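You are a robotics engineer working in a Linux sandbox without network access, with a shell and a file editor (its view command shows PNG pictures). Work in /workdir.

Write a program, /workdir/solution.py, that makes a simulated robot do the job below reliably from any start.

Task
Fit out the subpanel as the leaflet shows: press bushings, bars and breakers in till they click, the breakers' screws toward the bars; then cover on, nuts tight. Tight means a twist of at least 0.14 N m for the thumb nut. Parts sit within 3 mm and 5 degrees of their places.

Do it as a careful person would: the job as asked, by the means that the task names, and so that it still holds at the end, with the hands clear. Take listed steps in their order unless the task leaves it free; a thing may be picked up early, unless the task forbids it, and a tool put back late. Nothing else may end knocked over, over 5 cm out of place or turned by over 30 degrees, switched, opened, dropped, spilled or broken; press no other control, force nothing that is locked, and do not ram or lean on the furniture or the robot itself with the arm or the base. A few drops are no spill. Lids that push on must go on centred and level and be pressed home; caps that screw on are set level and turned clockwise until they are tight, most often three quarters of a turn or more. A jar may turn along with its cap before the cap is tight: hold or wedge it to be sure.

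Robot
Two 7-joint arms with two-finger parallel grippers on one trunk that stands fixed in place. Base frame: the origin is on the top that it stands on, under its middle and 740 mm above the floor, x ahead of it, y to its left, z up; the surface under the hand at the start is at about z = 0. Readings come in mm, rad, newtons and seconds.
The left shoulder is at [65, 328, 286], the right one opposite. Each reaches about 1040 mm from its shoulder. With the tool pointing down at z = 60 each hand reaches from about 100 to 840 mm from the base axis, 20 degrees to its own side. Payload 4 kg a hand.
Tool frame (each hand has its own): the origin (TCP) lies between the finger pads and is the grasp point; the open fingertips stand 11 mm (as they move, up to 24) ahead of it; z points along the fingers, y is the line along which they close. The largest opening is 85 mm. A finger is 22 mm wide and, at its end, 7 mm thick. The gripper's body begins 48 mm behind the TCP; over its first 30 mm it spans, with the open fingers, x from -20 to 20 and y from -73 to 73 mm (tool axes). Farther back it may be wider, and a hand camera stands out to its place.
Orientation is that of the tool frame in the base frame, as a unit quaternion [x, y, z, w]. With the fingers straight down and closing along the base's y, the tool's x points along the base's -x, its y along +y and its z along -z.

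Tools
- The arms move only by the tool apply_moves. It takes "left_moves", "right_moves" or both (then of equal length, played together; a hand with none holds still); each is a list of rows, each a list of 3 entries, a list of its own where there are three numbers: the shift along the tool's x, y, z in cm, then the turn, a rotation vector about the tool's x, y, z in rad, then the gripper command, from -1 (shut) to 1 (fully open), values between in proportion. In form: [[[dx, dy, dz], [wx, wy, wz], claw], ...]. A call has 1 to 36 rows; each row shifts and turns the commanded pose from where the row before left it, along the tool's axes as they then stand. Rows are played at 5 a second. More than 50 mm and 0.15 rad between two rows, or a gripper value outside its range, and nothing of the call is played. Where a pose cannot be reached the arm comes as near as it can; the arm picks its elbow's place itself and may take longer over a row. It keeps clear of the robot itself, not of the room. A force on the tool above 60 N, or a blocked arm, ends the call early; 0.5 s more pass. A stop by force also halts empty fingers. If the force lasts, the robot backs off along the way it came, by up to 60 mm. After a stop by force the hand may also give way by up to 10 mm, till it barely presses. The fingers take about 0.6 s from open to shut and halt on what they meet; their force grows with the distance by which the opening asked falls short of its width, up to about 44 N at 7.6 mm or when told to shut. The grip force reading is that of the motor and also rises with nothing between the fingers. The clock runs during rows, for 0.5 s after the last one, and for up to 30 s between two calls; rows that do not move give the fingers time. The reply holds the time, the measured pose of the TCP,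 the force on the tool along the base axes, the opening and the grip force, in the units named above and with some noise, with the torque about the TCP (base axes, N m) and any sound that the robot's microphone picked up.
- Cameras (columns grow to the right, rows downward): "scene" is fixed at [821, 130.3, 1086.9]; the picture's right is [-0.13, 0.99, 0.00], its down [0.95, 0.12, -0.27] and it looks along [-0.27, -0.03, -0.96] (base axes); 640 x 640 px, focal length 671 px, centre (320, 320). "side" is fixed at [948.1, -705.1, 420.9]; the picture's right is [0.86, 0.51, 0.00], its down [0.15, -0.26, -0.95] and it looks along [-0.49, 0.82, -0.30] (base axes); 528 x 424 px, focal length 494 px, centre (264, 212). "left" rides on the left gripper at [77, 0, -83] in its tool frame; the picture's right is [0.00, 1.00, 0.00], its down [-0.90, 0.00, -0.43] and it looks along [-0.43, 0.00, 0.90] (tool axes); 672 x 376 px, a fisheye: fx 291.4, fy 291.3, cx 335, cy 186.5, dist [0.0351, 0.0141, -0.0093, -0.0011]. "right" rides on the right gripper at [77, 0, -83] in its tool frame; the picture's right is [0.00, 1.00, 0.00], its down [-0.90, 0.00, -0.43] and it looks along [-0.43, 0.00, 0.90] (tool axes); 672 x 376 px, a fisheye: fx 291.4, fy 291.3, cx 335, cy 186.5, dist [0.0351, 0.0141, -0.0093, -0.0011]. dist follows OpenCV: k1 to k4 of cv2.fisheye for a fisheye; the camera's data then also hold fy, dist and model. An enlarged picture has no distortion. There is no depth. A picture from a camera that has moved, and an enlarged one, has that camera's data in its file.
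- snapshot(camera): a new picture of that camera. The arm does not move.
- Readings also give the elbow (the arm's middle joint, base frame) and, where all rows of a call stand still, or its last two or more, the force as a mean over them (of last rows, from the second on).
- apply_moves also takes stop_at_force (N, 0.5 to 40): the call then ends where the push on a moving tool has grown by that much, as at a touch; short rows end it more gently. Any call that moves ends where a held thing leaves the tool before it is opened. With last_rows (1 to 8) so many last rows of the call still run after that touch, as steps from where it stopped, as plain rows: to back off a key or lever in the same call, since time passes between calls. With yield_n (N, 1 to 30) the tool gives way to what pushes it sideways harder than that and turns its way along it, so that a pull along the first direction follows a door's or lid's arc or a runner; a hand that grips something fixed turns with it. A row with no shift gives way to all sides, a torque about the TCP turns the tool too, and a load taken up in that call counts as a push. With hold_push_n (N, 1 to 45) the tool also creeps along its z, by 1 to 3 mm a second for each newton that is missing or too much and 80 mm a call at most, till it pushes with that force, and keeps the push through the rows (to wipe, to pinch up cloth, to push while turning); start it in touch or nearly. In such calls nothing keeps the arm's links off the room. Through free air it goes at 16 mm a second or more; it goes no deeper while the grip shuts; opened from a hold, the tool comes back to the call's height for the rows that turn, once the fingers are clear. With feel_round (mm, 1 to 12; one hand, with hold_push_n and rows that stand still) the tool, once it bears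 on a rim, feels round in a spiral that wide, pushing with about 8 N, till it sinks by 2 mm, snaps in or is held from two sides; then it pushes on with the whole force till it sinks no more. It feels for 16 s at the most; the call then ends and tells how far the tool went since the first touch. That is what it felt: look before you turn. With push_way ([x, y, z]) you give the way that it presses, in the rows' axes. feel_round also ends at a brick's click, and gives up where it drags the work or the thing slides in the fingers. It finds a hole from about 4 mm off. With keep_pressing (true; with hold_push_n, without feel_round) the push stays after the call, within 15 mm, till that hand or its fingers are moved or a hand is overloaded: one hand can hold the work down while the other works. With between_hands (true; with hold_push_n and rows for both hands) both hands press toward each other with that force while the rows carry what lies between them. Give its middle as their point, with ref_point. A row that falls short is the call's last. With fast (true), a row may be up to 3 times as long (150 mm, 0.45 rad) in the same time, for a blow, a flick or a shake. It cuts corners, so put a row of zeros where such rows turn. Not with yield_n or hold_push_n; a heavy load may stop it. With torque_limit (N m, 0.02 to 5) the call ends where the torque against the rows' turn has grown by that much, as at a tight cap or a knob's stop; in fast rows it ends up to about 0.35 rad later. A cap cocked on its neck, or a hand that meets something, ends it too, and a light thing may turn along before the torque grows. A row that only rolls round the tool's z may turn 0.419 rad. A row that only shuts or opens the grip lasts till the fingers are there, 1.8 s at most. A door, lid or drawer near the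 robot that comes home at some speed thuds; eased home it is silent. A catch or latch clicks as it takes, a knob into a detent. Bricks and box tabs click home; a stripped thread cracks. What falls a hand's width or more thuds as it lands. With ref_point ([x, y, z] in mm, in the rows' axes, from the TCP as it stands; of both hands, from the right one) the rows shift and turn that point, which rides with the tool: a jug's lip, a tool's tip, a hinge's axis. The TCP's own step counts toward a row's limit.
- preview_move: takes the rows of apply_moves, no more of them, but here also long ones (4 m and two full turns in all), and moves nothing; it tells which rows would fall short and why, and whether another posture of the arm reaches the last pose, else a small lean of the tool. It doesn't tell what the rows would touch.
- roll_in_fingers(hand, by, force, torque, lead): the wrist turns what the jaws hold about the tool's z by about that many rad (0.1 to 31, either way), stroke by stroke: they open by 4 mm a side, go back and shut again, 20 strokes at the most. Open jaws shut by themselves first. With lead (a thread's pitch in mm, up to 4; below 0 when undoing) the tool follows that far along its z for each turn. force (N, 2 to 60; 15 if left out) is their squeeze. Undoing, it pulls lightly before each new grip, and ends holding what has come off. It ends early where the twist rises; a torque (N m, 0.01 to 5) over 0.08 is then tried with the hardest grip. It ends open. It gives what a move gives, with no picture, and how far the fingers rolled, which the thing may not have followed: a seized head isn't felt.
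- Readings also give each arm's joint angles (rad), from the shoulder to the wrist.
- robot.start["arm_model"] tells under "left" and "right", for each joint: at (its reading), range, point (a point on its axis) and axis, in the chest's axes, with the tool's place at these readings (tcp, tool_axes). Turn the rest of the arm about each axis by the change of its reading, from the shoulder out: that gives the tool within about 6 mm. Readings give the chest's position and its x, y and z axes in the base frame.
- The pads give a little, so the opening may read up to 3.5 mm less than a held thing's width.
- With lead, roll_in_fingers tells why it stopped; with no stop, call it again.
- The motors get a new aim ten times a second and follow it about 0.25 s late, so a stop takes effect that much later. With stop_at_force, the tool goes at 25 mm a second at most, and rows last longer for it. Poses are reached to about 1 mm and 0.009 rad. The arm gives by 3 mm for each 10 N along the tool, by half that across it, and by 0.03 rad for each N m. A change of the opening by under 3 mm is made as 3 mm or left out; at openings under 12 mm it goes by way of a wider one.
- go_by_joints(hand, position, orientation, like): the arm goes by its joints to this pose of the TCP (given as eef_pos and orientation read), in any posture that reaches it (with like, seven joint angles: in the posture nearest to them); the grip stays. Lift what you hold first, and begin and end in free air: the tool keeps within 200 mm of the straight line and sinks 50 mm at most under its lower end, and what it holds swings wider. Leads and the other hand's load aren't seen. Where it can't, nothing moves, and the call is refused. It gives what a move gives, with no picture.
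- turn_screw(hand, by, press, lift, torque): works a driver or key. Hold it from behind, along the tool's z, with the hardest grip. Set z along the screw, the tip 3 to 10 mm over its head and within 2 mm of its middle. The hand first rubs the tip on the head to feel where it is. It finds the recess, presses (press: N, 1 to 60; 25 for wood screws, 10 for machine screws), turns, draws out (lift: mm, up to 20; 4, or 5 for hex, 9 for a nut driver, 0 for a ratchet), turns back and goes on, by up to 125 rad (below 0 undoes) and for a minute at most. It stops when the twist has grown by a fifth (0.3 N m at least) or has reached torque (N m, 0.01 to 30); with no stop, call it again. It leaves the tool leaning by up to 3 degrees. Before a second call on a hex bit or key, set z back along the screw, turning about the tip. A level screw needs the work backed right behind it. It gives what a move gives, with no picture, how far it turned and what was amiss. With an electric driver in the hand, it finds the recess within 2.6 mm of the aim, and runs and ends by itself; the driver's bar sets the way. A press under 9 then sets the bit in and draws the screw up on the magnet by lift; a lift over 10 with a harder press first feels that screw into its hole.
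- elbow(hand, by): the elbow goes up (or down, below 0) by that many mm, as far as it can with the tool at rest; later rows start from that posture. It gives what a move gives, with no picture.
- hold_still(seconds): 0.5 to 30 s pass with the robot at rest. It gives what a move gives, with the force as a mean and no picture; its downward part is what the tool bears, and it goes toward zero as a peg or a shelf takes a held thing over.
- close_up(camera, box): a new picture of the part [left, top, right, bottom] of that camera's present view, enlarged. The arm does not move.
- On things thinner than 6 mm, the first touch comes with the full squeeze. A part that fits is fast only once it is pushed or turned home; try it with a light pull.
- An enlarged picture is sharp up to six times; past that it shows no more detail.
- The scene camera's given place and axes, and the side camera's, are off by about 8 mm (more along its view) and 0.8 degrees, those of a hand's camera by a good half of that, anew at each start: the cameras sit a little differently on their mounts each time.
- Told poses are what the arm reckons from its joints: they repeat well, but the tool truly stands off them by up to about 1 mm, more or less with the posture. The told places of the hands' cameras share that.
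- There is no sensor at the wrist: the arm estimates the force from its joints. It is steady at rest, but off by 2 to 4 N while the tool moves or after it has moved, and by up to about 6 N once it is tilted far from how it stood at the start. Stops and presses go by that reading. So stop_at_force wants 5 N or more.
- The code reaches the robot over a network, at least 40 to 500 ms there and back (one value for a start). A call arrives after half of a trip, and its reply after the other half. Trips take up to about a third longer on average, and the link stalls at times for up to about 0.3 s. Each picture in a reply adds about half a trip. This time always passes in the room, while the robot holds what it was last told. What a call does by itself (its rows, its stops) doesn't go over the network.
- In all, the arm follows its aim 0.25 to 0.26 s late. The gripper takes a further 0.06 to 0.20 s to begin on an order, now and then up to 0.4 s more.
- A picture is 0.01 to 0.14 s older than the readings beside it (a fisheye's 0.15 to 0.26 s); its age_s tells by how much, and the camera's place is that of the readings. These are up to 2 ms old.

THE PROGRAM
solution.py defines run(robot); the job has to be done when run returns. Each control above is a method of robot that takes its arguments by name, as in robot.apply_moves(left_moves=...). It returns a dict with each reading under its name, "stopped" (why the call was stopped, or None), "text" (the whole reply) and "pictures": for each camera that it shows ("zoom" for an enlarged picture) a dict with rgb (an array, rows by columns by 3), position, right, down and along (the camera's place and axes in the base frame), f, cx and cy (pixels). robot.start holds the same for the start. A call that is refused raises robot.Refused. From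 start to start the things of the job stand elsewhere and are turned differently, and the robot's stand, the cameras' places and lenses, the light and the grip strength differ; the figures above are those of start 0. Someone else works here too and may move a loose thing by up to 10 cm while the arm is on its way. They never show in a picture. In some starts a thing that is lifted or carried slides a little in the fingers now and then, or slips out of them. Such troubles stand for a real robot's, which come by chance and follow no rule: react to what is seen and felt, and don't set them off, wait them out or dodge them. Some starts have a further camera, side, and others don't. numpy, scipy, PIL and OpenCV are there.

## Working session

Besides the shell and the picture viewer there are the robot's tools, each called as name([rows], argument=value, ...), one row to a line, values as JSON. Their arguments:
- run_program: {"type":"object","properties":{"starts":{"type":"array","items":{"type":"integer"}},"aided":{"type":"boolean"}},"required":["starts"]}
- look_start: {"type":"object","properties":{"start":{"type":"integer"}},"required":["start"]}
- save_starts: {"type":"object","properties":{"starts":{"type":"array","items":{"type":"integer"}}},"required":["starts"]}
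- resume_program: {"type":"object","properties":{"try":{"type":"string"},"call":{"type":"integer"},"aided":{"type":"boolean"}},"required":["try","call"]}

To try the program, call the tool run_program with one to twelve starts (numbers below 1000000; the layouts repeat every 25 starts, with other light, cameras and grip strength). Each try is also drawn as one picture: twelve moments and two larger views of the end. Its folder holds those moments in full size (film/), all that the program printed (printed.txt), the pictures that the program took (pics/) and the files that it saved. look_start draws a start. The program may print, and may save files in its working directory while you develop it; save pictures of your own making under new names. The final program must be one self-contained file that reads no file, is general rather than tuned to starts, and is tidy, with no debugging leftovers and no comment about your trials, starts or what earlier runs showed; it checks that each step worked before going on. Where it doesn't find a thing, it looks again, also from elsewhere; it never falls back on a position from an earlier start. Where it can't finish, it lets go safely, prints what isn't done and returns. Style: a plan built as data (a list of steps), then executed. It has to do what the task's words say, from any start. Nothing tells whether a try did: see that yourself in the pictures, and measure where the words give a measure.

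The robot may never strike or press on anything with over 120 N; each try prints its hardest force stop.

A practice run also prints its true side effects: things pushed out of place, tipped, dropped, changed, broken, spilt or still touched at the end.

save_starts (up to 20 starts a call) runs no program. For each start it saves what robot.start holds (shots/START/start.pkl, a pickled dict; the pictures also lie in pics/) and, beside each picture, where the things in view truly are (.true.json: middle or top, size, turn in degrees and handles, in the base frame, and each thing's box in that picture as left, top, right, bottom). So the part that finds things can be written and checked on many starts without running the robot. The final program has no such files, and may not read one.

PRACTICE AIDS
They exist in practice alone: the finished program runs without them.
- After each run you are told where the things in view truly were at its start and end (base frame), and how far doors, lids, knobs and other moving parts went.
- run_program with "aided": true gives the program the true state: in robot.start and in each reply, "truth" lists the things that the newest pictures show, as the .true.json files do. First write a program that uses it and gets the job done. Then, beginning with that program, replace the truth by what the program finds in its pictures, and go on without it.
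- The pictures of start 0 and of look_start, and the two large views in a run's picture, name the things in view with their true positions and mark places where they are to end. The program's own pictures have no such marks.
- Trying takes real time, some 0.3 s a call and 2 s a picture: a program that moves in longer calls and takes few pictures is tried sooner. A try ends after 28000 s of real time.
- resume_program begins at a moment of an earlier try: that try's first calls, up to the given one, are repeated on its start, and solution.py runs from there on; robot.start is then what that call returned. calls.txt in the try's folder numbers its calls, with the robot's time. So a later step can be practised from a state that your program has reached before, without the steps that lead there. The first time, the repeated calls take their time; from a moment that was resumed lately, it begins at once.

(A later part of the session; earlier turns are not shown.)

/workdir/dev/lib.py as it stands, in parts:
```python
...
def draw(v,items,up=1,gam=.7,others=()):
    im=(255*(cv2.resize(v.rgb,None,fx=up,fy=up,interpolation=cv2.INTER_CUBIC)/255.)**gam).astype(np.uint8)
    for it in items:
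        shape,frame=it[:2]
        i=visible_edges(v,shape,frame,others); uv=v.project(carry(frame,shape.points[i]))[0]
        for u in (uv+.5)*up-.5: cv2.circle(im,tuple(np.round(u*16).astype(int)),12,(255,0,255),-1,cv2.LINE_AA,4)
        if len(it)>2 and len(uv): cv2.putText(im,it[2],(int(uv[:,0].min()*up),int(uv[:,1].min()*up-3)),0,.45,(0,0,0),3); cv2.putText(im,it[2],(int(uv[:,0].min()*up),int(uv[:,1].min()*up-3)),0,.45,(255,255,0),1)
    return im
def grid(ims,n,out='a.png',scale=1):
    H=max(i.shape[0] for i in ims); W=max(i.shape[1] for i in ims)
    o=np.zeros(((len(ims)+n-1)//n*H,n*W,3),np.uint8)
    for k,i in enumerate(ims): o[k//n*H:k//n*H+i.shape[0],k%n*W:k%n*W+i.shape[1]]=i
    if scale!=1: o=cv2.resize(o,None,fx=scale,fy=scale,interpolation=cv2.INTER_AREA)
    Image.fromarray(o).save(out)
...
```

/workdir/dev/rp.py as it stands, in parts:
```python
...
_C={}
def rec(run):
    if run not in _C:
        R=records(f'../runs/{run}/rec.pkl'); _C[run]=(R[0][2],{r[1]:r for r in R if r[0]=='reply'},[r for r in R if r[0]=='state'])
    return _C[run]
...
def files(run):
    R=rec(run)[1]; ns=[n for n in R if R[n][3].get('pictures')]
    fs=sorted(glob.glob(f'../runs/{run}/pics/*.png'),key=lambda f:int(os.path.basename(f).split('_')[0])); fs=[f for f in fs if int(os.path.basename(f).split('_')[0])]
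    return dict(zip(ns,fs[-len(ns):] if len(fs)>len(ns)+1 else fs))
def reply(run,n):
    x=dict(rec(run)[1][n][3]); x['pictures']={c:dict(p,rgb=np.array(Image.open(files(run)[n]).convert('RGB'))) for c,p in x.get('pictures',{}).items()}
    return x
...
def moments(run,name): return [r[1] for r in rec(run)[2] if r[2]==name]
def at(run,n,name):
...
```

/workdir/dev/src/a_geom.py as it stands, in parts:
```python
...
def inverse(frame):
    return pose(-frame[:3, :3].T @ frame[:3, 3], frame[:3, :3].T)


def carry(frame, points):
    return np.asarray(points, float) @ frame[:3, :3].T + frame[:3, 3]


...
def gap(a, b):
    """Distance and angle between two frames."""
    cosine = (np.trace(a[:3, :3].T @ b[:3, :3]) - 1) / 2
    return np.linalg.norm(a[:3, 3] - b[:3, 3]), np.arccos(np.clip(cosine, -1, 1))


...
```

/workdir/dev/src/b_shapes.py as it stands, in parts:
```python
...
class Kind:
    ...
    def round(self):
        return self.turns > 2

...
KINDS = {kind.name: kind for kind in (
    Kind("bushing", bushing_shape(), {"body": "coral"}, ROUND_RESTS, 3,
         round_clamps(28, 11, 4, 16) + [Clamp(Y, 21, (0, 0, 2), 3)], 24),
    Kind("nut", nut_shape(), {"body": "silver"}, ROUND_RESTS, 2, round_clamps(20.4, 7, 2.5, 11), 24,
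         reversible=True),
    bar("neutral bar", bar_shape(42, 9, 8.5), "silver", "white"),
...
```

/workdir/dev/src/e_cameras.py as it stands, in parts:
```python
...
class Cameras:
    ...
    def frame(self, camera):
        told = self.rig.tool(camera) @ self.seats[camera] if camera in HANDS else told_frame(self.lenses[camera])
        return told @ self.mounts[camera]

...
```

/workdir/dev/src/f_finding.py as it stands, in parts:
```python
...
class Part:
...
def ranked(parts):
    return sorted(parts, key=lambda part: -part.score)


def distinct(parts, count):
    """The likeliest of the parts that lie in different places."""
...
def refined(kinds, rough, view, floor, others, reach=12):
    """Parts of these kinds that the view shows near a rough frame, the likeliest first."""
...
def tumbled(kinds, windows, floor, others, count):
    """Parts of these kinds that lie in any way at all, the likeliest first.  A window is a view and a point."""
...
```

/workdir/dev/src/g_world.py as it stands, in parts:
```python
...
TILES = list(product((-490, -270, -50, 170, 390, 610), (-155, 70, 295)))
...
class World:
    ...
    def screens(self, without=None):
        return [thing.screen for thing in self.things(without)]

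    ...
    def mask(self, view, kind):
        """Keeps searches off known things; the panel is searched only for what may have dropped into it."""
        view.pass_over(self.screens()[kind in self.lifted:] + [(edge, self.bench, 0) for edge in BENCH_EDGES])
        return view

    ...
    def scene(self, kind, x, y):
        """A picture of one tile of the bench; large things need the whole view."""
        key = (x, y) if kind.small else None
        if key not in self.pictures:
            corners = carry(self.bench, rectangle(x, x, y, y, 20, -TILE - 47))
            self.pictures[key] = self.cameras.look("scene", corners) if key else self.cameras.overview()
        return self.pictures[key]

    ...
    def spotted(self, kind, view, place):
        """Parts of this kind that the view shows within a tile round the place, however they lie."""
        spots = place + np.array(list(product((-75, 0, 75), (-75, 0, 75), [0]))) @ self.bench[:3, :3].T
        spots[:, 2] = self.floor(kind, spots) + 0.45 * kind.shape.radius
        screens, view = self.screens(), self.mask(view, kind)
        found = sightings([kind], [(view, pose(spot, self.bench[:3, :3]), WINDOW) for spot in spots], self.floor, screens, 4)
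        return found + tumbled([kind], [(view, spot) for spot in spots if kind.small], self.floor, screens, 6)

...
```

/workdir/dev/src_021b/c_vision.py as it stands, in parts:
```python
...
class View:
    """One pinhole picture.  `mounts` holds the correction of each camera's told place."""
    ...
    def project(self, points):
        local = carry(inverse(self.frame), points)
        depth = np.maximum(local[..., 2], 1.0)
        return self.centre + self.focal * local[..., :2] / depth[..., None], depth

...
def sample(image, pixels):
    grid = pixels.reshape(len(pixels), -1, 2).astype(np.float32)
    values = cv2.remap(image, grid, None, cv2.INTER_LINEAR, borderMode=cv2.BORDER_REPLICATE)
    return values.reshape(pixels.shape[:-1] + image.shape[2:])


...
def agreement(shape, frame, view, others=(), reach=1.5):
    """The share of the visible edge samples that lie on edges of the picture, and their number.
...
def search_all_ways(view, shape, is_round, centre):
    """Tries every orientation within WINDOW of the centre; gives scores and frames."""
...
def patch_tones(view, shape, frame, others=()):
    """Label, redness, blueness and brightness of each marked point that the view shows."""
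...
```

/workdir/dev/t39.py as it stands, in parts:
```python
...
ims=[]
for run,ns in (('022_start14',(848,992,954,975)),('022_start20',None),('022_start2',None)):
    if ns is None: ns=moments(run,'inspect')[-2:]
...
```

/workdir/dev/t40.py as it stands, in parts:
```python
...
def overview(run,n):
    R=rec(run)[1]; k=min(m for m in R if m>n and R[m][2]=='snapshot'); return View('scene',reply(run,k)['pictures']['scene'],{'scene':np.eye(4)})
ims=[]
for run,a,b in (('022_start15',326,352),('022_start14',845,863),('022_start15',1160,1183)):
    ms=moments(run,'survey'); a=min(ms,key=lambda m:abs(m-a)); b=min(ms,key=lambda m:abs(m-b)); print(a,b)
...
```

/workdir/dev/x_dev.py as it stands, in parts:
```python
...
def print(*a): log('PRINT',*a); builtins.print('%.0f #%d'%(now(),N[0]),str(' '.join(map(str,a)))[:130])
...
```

View /workdir/dev/a.png

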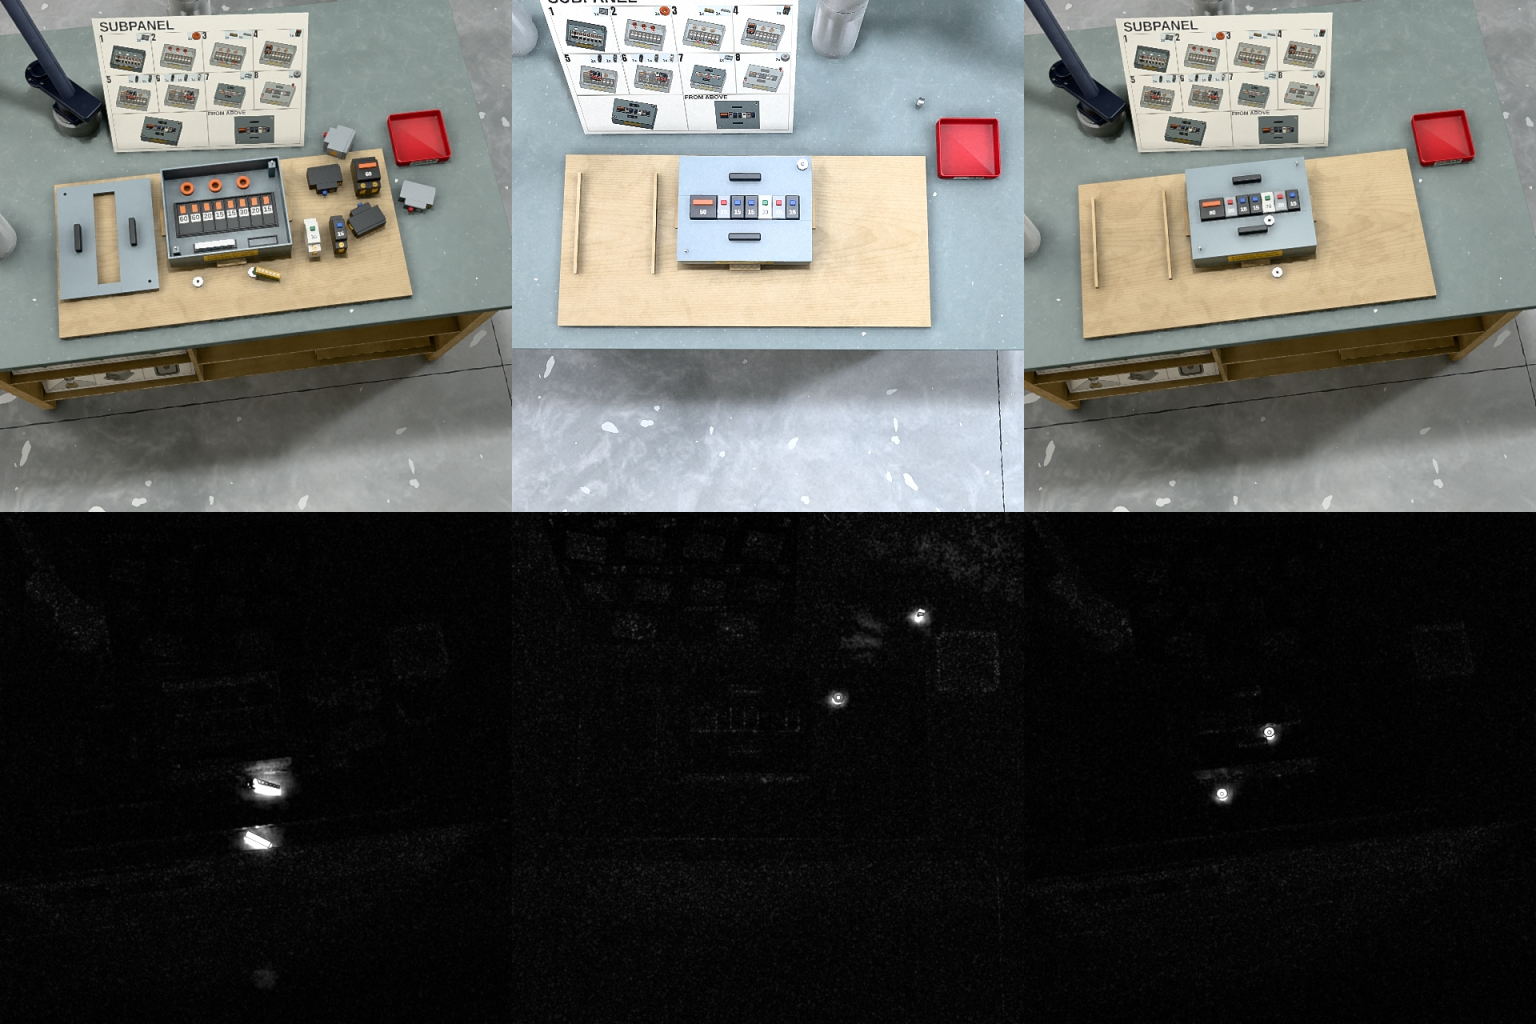

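```bash
cd /workdir/dev; export OMP_NUM_THREADS=1; cat > t41.py <<'E'
from rp import *
def rect(v,frame,x0,x1,y0,y1,z,cell):
    xs,ys=np.arange(x0,x1,cell),np.arange(y1,y0,-cell); g=np.stack([*np.meshgrid(xs,ys),np.full((len(ys),len(xs)),z)],-1)
    im=sample(v.rgb,v.project(carry(frame,g))[0]).copy()
    for x in range(int(np.ceil(x0/20))*20,x1,20): u=int((x-x0)/cell); im[:8,u]=(255,0,0); cv2.putText(im,str(x),(u-12,20),0,.33,(255,0,0))
    for y in range(int(np.ceil(y0/20))*20,y1,20): u=min(int((y1-y)/cell),len(im)-1); im[u,:8]=(255,0,0); cv2.putText(im,str(y),(10,u+3),0,.33,(255,0,0))
    return im
ims=[]
for run in ('022_start14','022_start15'):
    n=moments(run,'survey')[-1]; j=at(run,n,'survey'); R=rec(run)[1]; k=min(m for m in R if m>n and R[m][2]=='snapshot')
    v=View('scene',reply(run,k)['pictures']['scene'],j.cameras.mounts); ims.append(rect(v,j.world.bench,-370,-120,-150,130,12,.5))
j=at('022_start2',35,'survey'); R=rec('022_start2')[1]
for k in range(36,45):
    if R[k][2]=='snapshot': print([(t['name'][:9],t['centre'],t['tilt']) for t in R[k][3]['truth'] if 'breaker' in t['name']]); v=View('scene',reply('022_start2',k)['pictures']['scene'],j.cameras.mounts)
u=v.project(np.array([[640,290,20.]]))[0][0].astype(int); ims.append(cv2.resize(v.rgb[u[1]-110:u[1]+110,u[0]-110:u[0]+110],(560,560),interpolation=cv2.INTER_CUBIC))
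grid(ims,3)
E
python t41.py
```

```text
[('double br', [633.0, 294.0, 47.0], 0), ('grey sing', [555.0, 350.0, 21.0], 104), ('black sin', [760.0, 275.0, 21.0], 90), ('black sin', [537.0, 198.0, 47.0], 0), ('white sin', [599.0, 119.0, 26.0], 90), ('grey sing', [685.0, 338.0, 21.0], 115), ('black sin', [697.0, 193.0, 26.0], 90)]
```

View /workdir/dev/a.png

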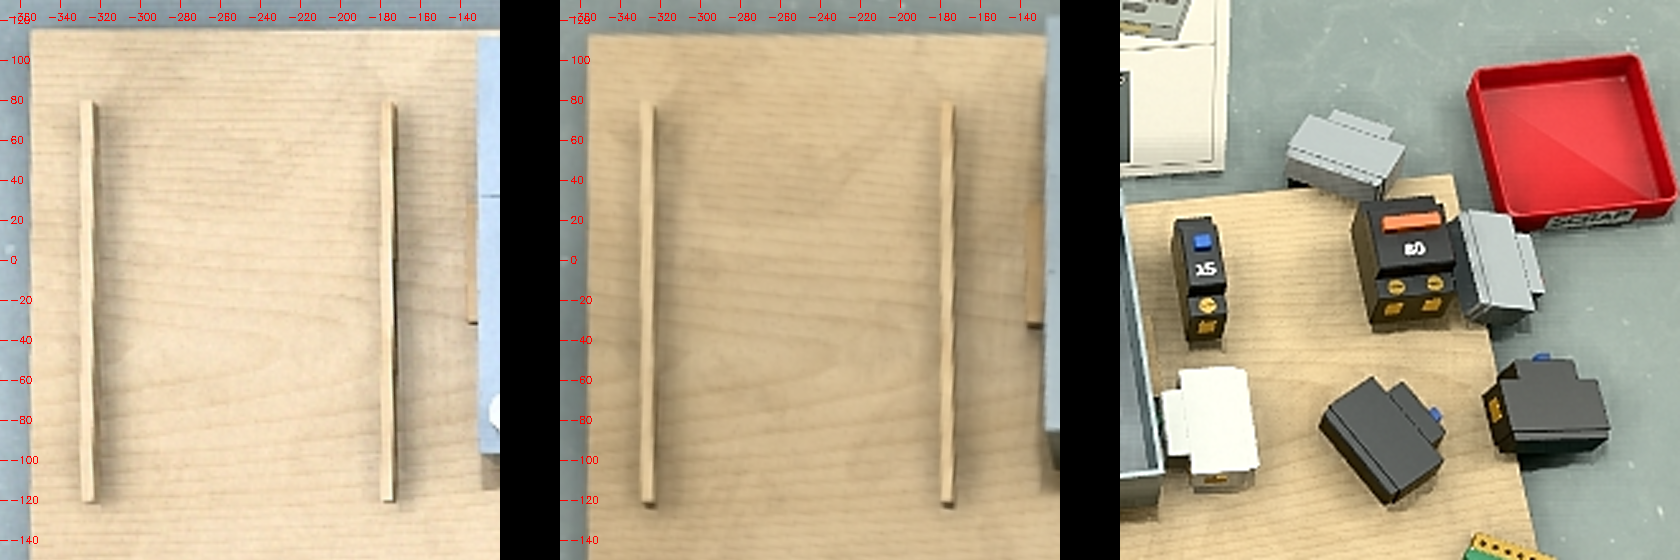

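```bash
cd /workdir/dev; export OMP_NUM_THREADS=1; cat > t42.py <<'E'
from rp import *
run='022_start2'
j=at(run,44,'hints'); W=j.world; kind=j.args[0]
later=[r[4] for r in rec(run)[2] if r[2]=='step' and r[3][0].startswith('20 A')][0]
fr=[f for k,f,c in later['loose'] if k==kind.name and np.linalg.norm(carry(f,kind.shape.middle)-[685,338,21])<15][0]; P=Part(kind,fr)
print(carry(inverse(W.bench),P.middle))
W.pictures={}; views={t:W.scene(kind,*t) for t in TILES}
t=min(TILES,key=lambda c:np.abs(carry(inverse(W.bench),P.middle)[:2]-c).max()); v=views[t]; sc=W.screens()
show=lambda p:'%s %.2f %s'%(p.middle,p.score,np.array(gap(p.frame,fr))*[1,57])
r=refined([kind],fr,W.mask(v,kind),W.floor,sc); print('from truth',[show(p) for p in r[:3]])
print(agreement(kind.shape,r[0].frame,v,sc),patch_tones(v,kind.shape,r[0].frame,sc))
f=ranked(W.spotted(kind,v,carry(W.bench,(*t,0)))); print([show(p) for p in f[:8]])
pk=search_all_ways(v,kind.shape,False,P.middle+[10,10,0]); print([(round(s,2),(np.array(gap(f,fr))*[1,57]).round()) for s,f in pk[:20]])
f2=tumbled([kind],[(v,P.middle+[10,10,0])],W.floor,sc,6); print([show(p) for p in f2[:4]])
im=draw(v,[(kind.shape,r[0].frame,'%.2f'%r[0].score)]); im2=draw(v,[(kind.shape,p.frame,'%.2f'%p.score) for p in distinct(f,4)]); im2[v.unexplained==0]//=2
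grid([im,im2],2)
E
python t42.py
```

```text
[372.3  39.6   7.9]
from truth ['[685.3 335.9  21.8] 0.49 [1.7 4. ]', '[685.3 335.9  21.8] 0.45 [  1.7 176.6]', '[686.  332.2  26.1] 0.14 [ 9.6 24. ]']
(np.float64(0.6656591379628134), 310) (array(['body', 'body', 'body', 'body', 'body', 'body', 'body', 'body'], dtype='<U5'), array([[-0. , -0. ,  0.1],
       [-0. , -0. ,  0.1],
       [-0. , -0. ,  0.1],
       [-0. , -0. ,  0.1],
       [-0. , -0.2, -0.9],
       [-0.1, -0.1, -1.1],
       [-0.1, -0.1, -1.1],
       [-0. , -0.1, -0.8]]))
['[703.  481.9  32.5] 0.36 [155.2  44.3]', '[628.5 388.5  30.9] 0.35 [87.8 37.1]', '[703.  482.1  32.3] 0.35 [155.3 167.9]', '[711.5 474.6  31. ] 0.31 [155.3 175.1]', '[676.9 328.7  30.8] 0.30 [ 52.4 168.9]', '[676.9 328.7  30.8] 0.29 [ 52.4 169.9]', '[677.3 330.   26.1] 0.29 [ 53.5 156.7]', '[677.8 328.4  27.4] 0.28 [ 52.8 156.8]']
[(np.float64(0.61), array([81., 82.])), (np.float64(0.6), array([ 82., 115.])), (np.float64(0.59), array([ 81., 125.])), (np.float64(0.58), array([79., 88.])), (np.float64(0.58), array([98., 97.])), (np.float64(0.57), array([77., 73.])), (np.float64(0.57), array([102., 136.])), (np.float64(0.57), array([81., 86.])), (np.float64(0.57), array([ 86., 125.])), (np.float64(0.57), array([ 98., 134.])), (np.float64(0.57), array([107., 131.])), (np.float64(0.56), array([ 68., 175.])), (np.float64(0.56), array([65., 42.])), (np.float64(0.56), array([75., 47.])), (np.float64(0.56), array([ 98., 126.])), (np.float64(0.55), array([60., 65.])), (np.float64(0.55), array([ 79., 168.])), (np.float64(0.55), array([ 69., 129.])), (np.float64(0.55), array([ 93., 110.])), (np.float64(0.55), array([65., 66.]))]
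['[695.4 398.5  32.5] 0.32 [79.9 82.1]', '[708.1 384.3  29.9] 0.32 [ 84.4 125. ]', '[646.1 400.2  32.7] 0.31 [ 78.  167.7]', '[695.6 397.2  34.5] 0.31 [ 79.5 113.7]']
```

View /workdir/dev/a.png

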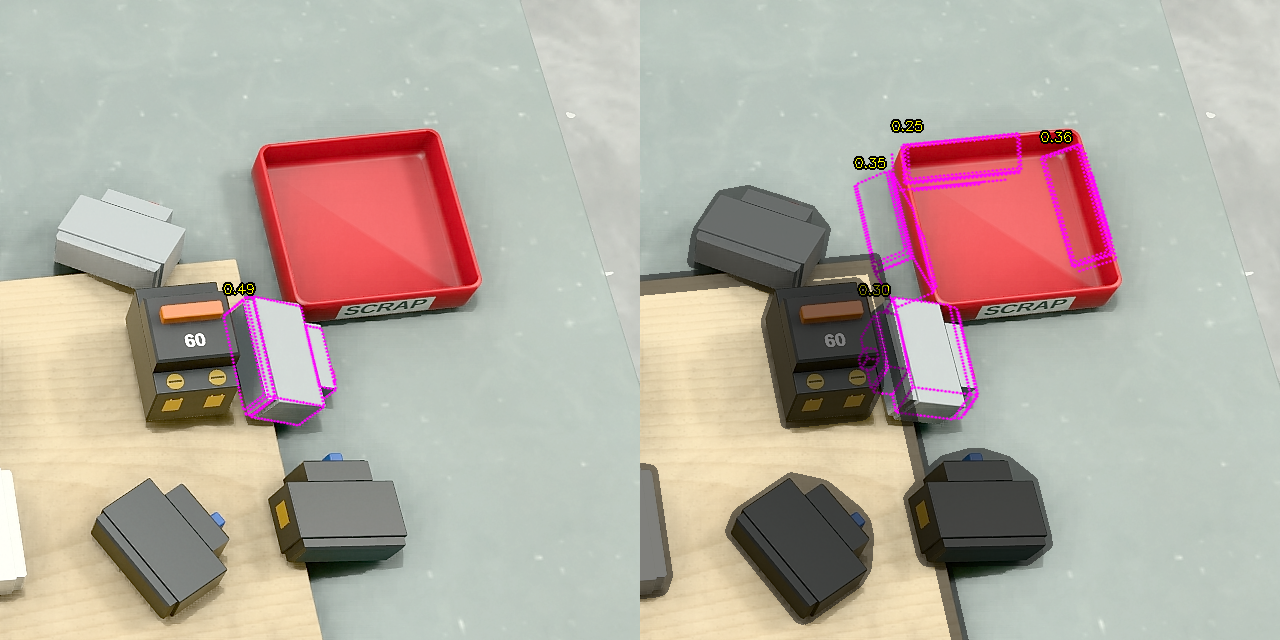

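```bash
cd /workdir/dev; export OMP_NUM_THREADS=1; cat > t43.py <<'E'
from rp import *
import rp
for d in sorted(glob.glob('../runs/02[012]_*')):
    run=os.path.basename(d); R=rec(run); st=[r[4] for r in R[2] if r[2]=='next_pick'][0]
    tr={t['name']:t for n in R[1] for t in R[1][n][3].get('truth',[]) if n<60}
    o=[]
    for k,f,c in st['loose']:
        if k in('tray','leaflet'): m=carry(f,KINDS[k].shape.middle); o.append('%s %s b%s %.2f'%(k,m.round()[:2],carry(inverse(st['bench']),m).round()[:2],c))
    print(run,o,[(k,t['centre'],t['size']) for k,t in tr.items() if 'tray' in k or 'scrap' in k or 'leaf' in k]); rp._C.clear()
print(set(tr))
E
python t43.py
```

```text
020_start0 ['leaflet [184. -27.] b[-78. 251.] 0.57', 'tray [303. 497.] b[447. 133.] 0.45'] [('leaflet', [181.0, -25.0, 133.0], [420.0, 193.0, 265.0]), ('scrap tray', [300.0, 495.0, 13.0], [120.0, 120.0, 26.0])]
020_start1 ['leaflet [ 293. -246.] b[-81. 252.] 0.56', 'tray [  1. 207.] b[445. 136.] 0.46'] []
020_start4 ['leaflet [185.  21.] b[-29. 250.] 0.70', 'tray [305. 497.] b[448. 132.] 0.49'] [('leaflet', [177.0, 24.0, 133.0], [420.0, 193.0, 265.0]), ('scrap tray', [300.0, 495.0, 13.0], [120.0, 120.0, 26.0])]
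020_start5 ['leaflet [299. 241.] b[ 81. 244.] 0.66', 'tray [636. 420.] b[447. 133.] 0.48'] []
020_start6 ['leaflet [192.  28.] b[-23. 244.] 0.60', 'tray [306. 493.] b[442. 133.] 0.46'] [('scrap tray', [300.0, 495.0, 13.0], [120.0, 120.0, 26.0])]
020_start7 ['leaflet [167.  35.] b[-15. 269.] 0.67'] [('scrap tray', [300.0, 495.0, 13.0], [120.0, 120.0, 26.0])]
021_start10 ['leaflet [176. -42.] b[  9. 258.] 0.64'] []
021_start11 ['leaflet [270. 223.] b[ 49. 251.] 0.53', 'tray [636. 421.] b[447. 132.] 0.42'] [('leaflet', [265.0, 228.0, 133.0], [420.0, 193.0, 265.0])]Traceback (most recent call last):
  File "/workdir/dev/t43.py", line 4, in <module>
    run=os.path.basename(d); R=rec(run); st=[r[4] for r in R[2] if r[2]=='next_pick'][0]
                                            ~~~~~~~~~~~~~~~~~~~~~~~~~~~~~~~~~~~~~~~~~^^^
IndexError: list index out of range
```

```bash
cd /workdir/dev; export OMP_NUM_THREADS=1; cat > t44.py <<'E'
from rp import *
exec(open('t41.py').read().split('ims=[]')[0])
ims=[]
for run,n in (('022_start2',44),('022_start14',933)):
    j=at(run,n,'hints'); W=j.world; W.pictures={}; views={t:W.scene(j.args[0],*t) for t in TILES}; v=views[(390,70)]
    print(carry(inverse(W.bench),v.frame[:3,3]))
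    for z in (12,-12): ims.append(rect(v,W.bench,365,525,55,215,z,.4))
grid(ims,4)
E
python t44.py
```

```text
[   2.5 -469.2 1028.7]
[  41.  -217.1 1086.3]
```

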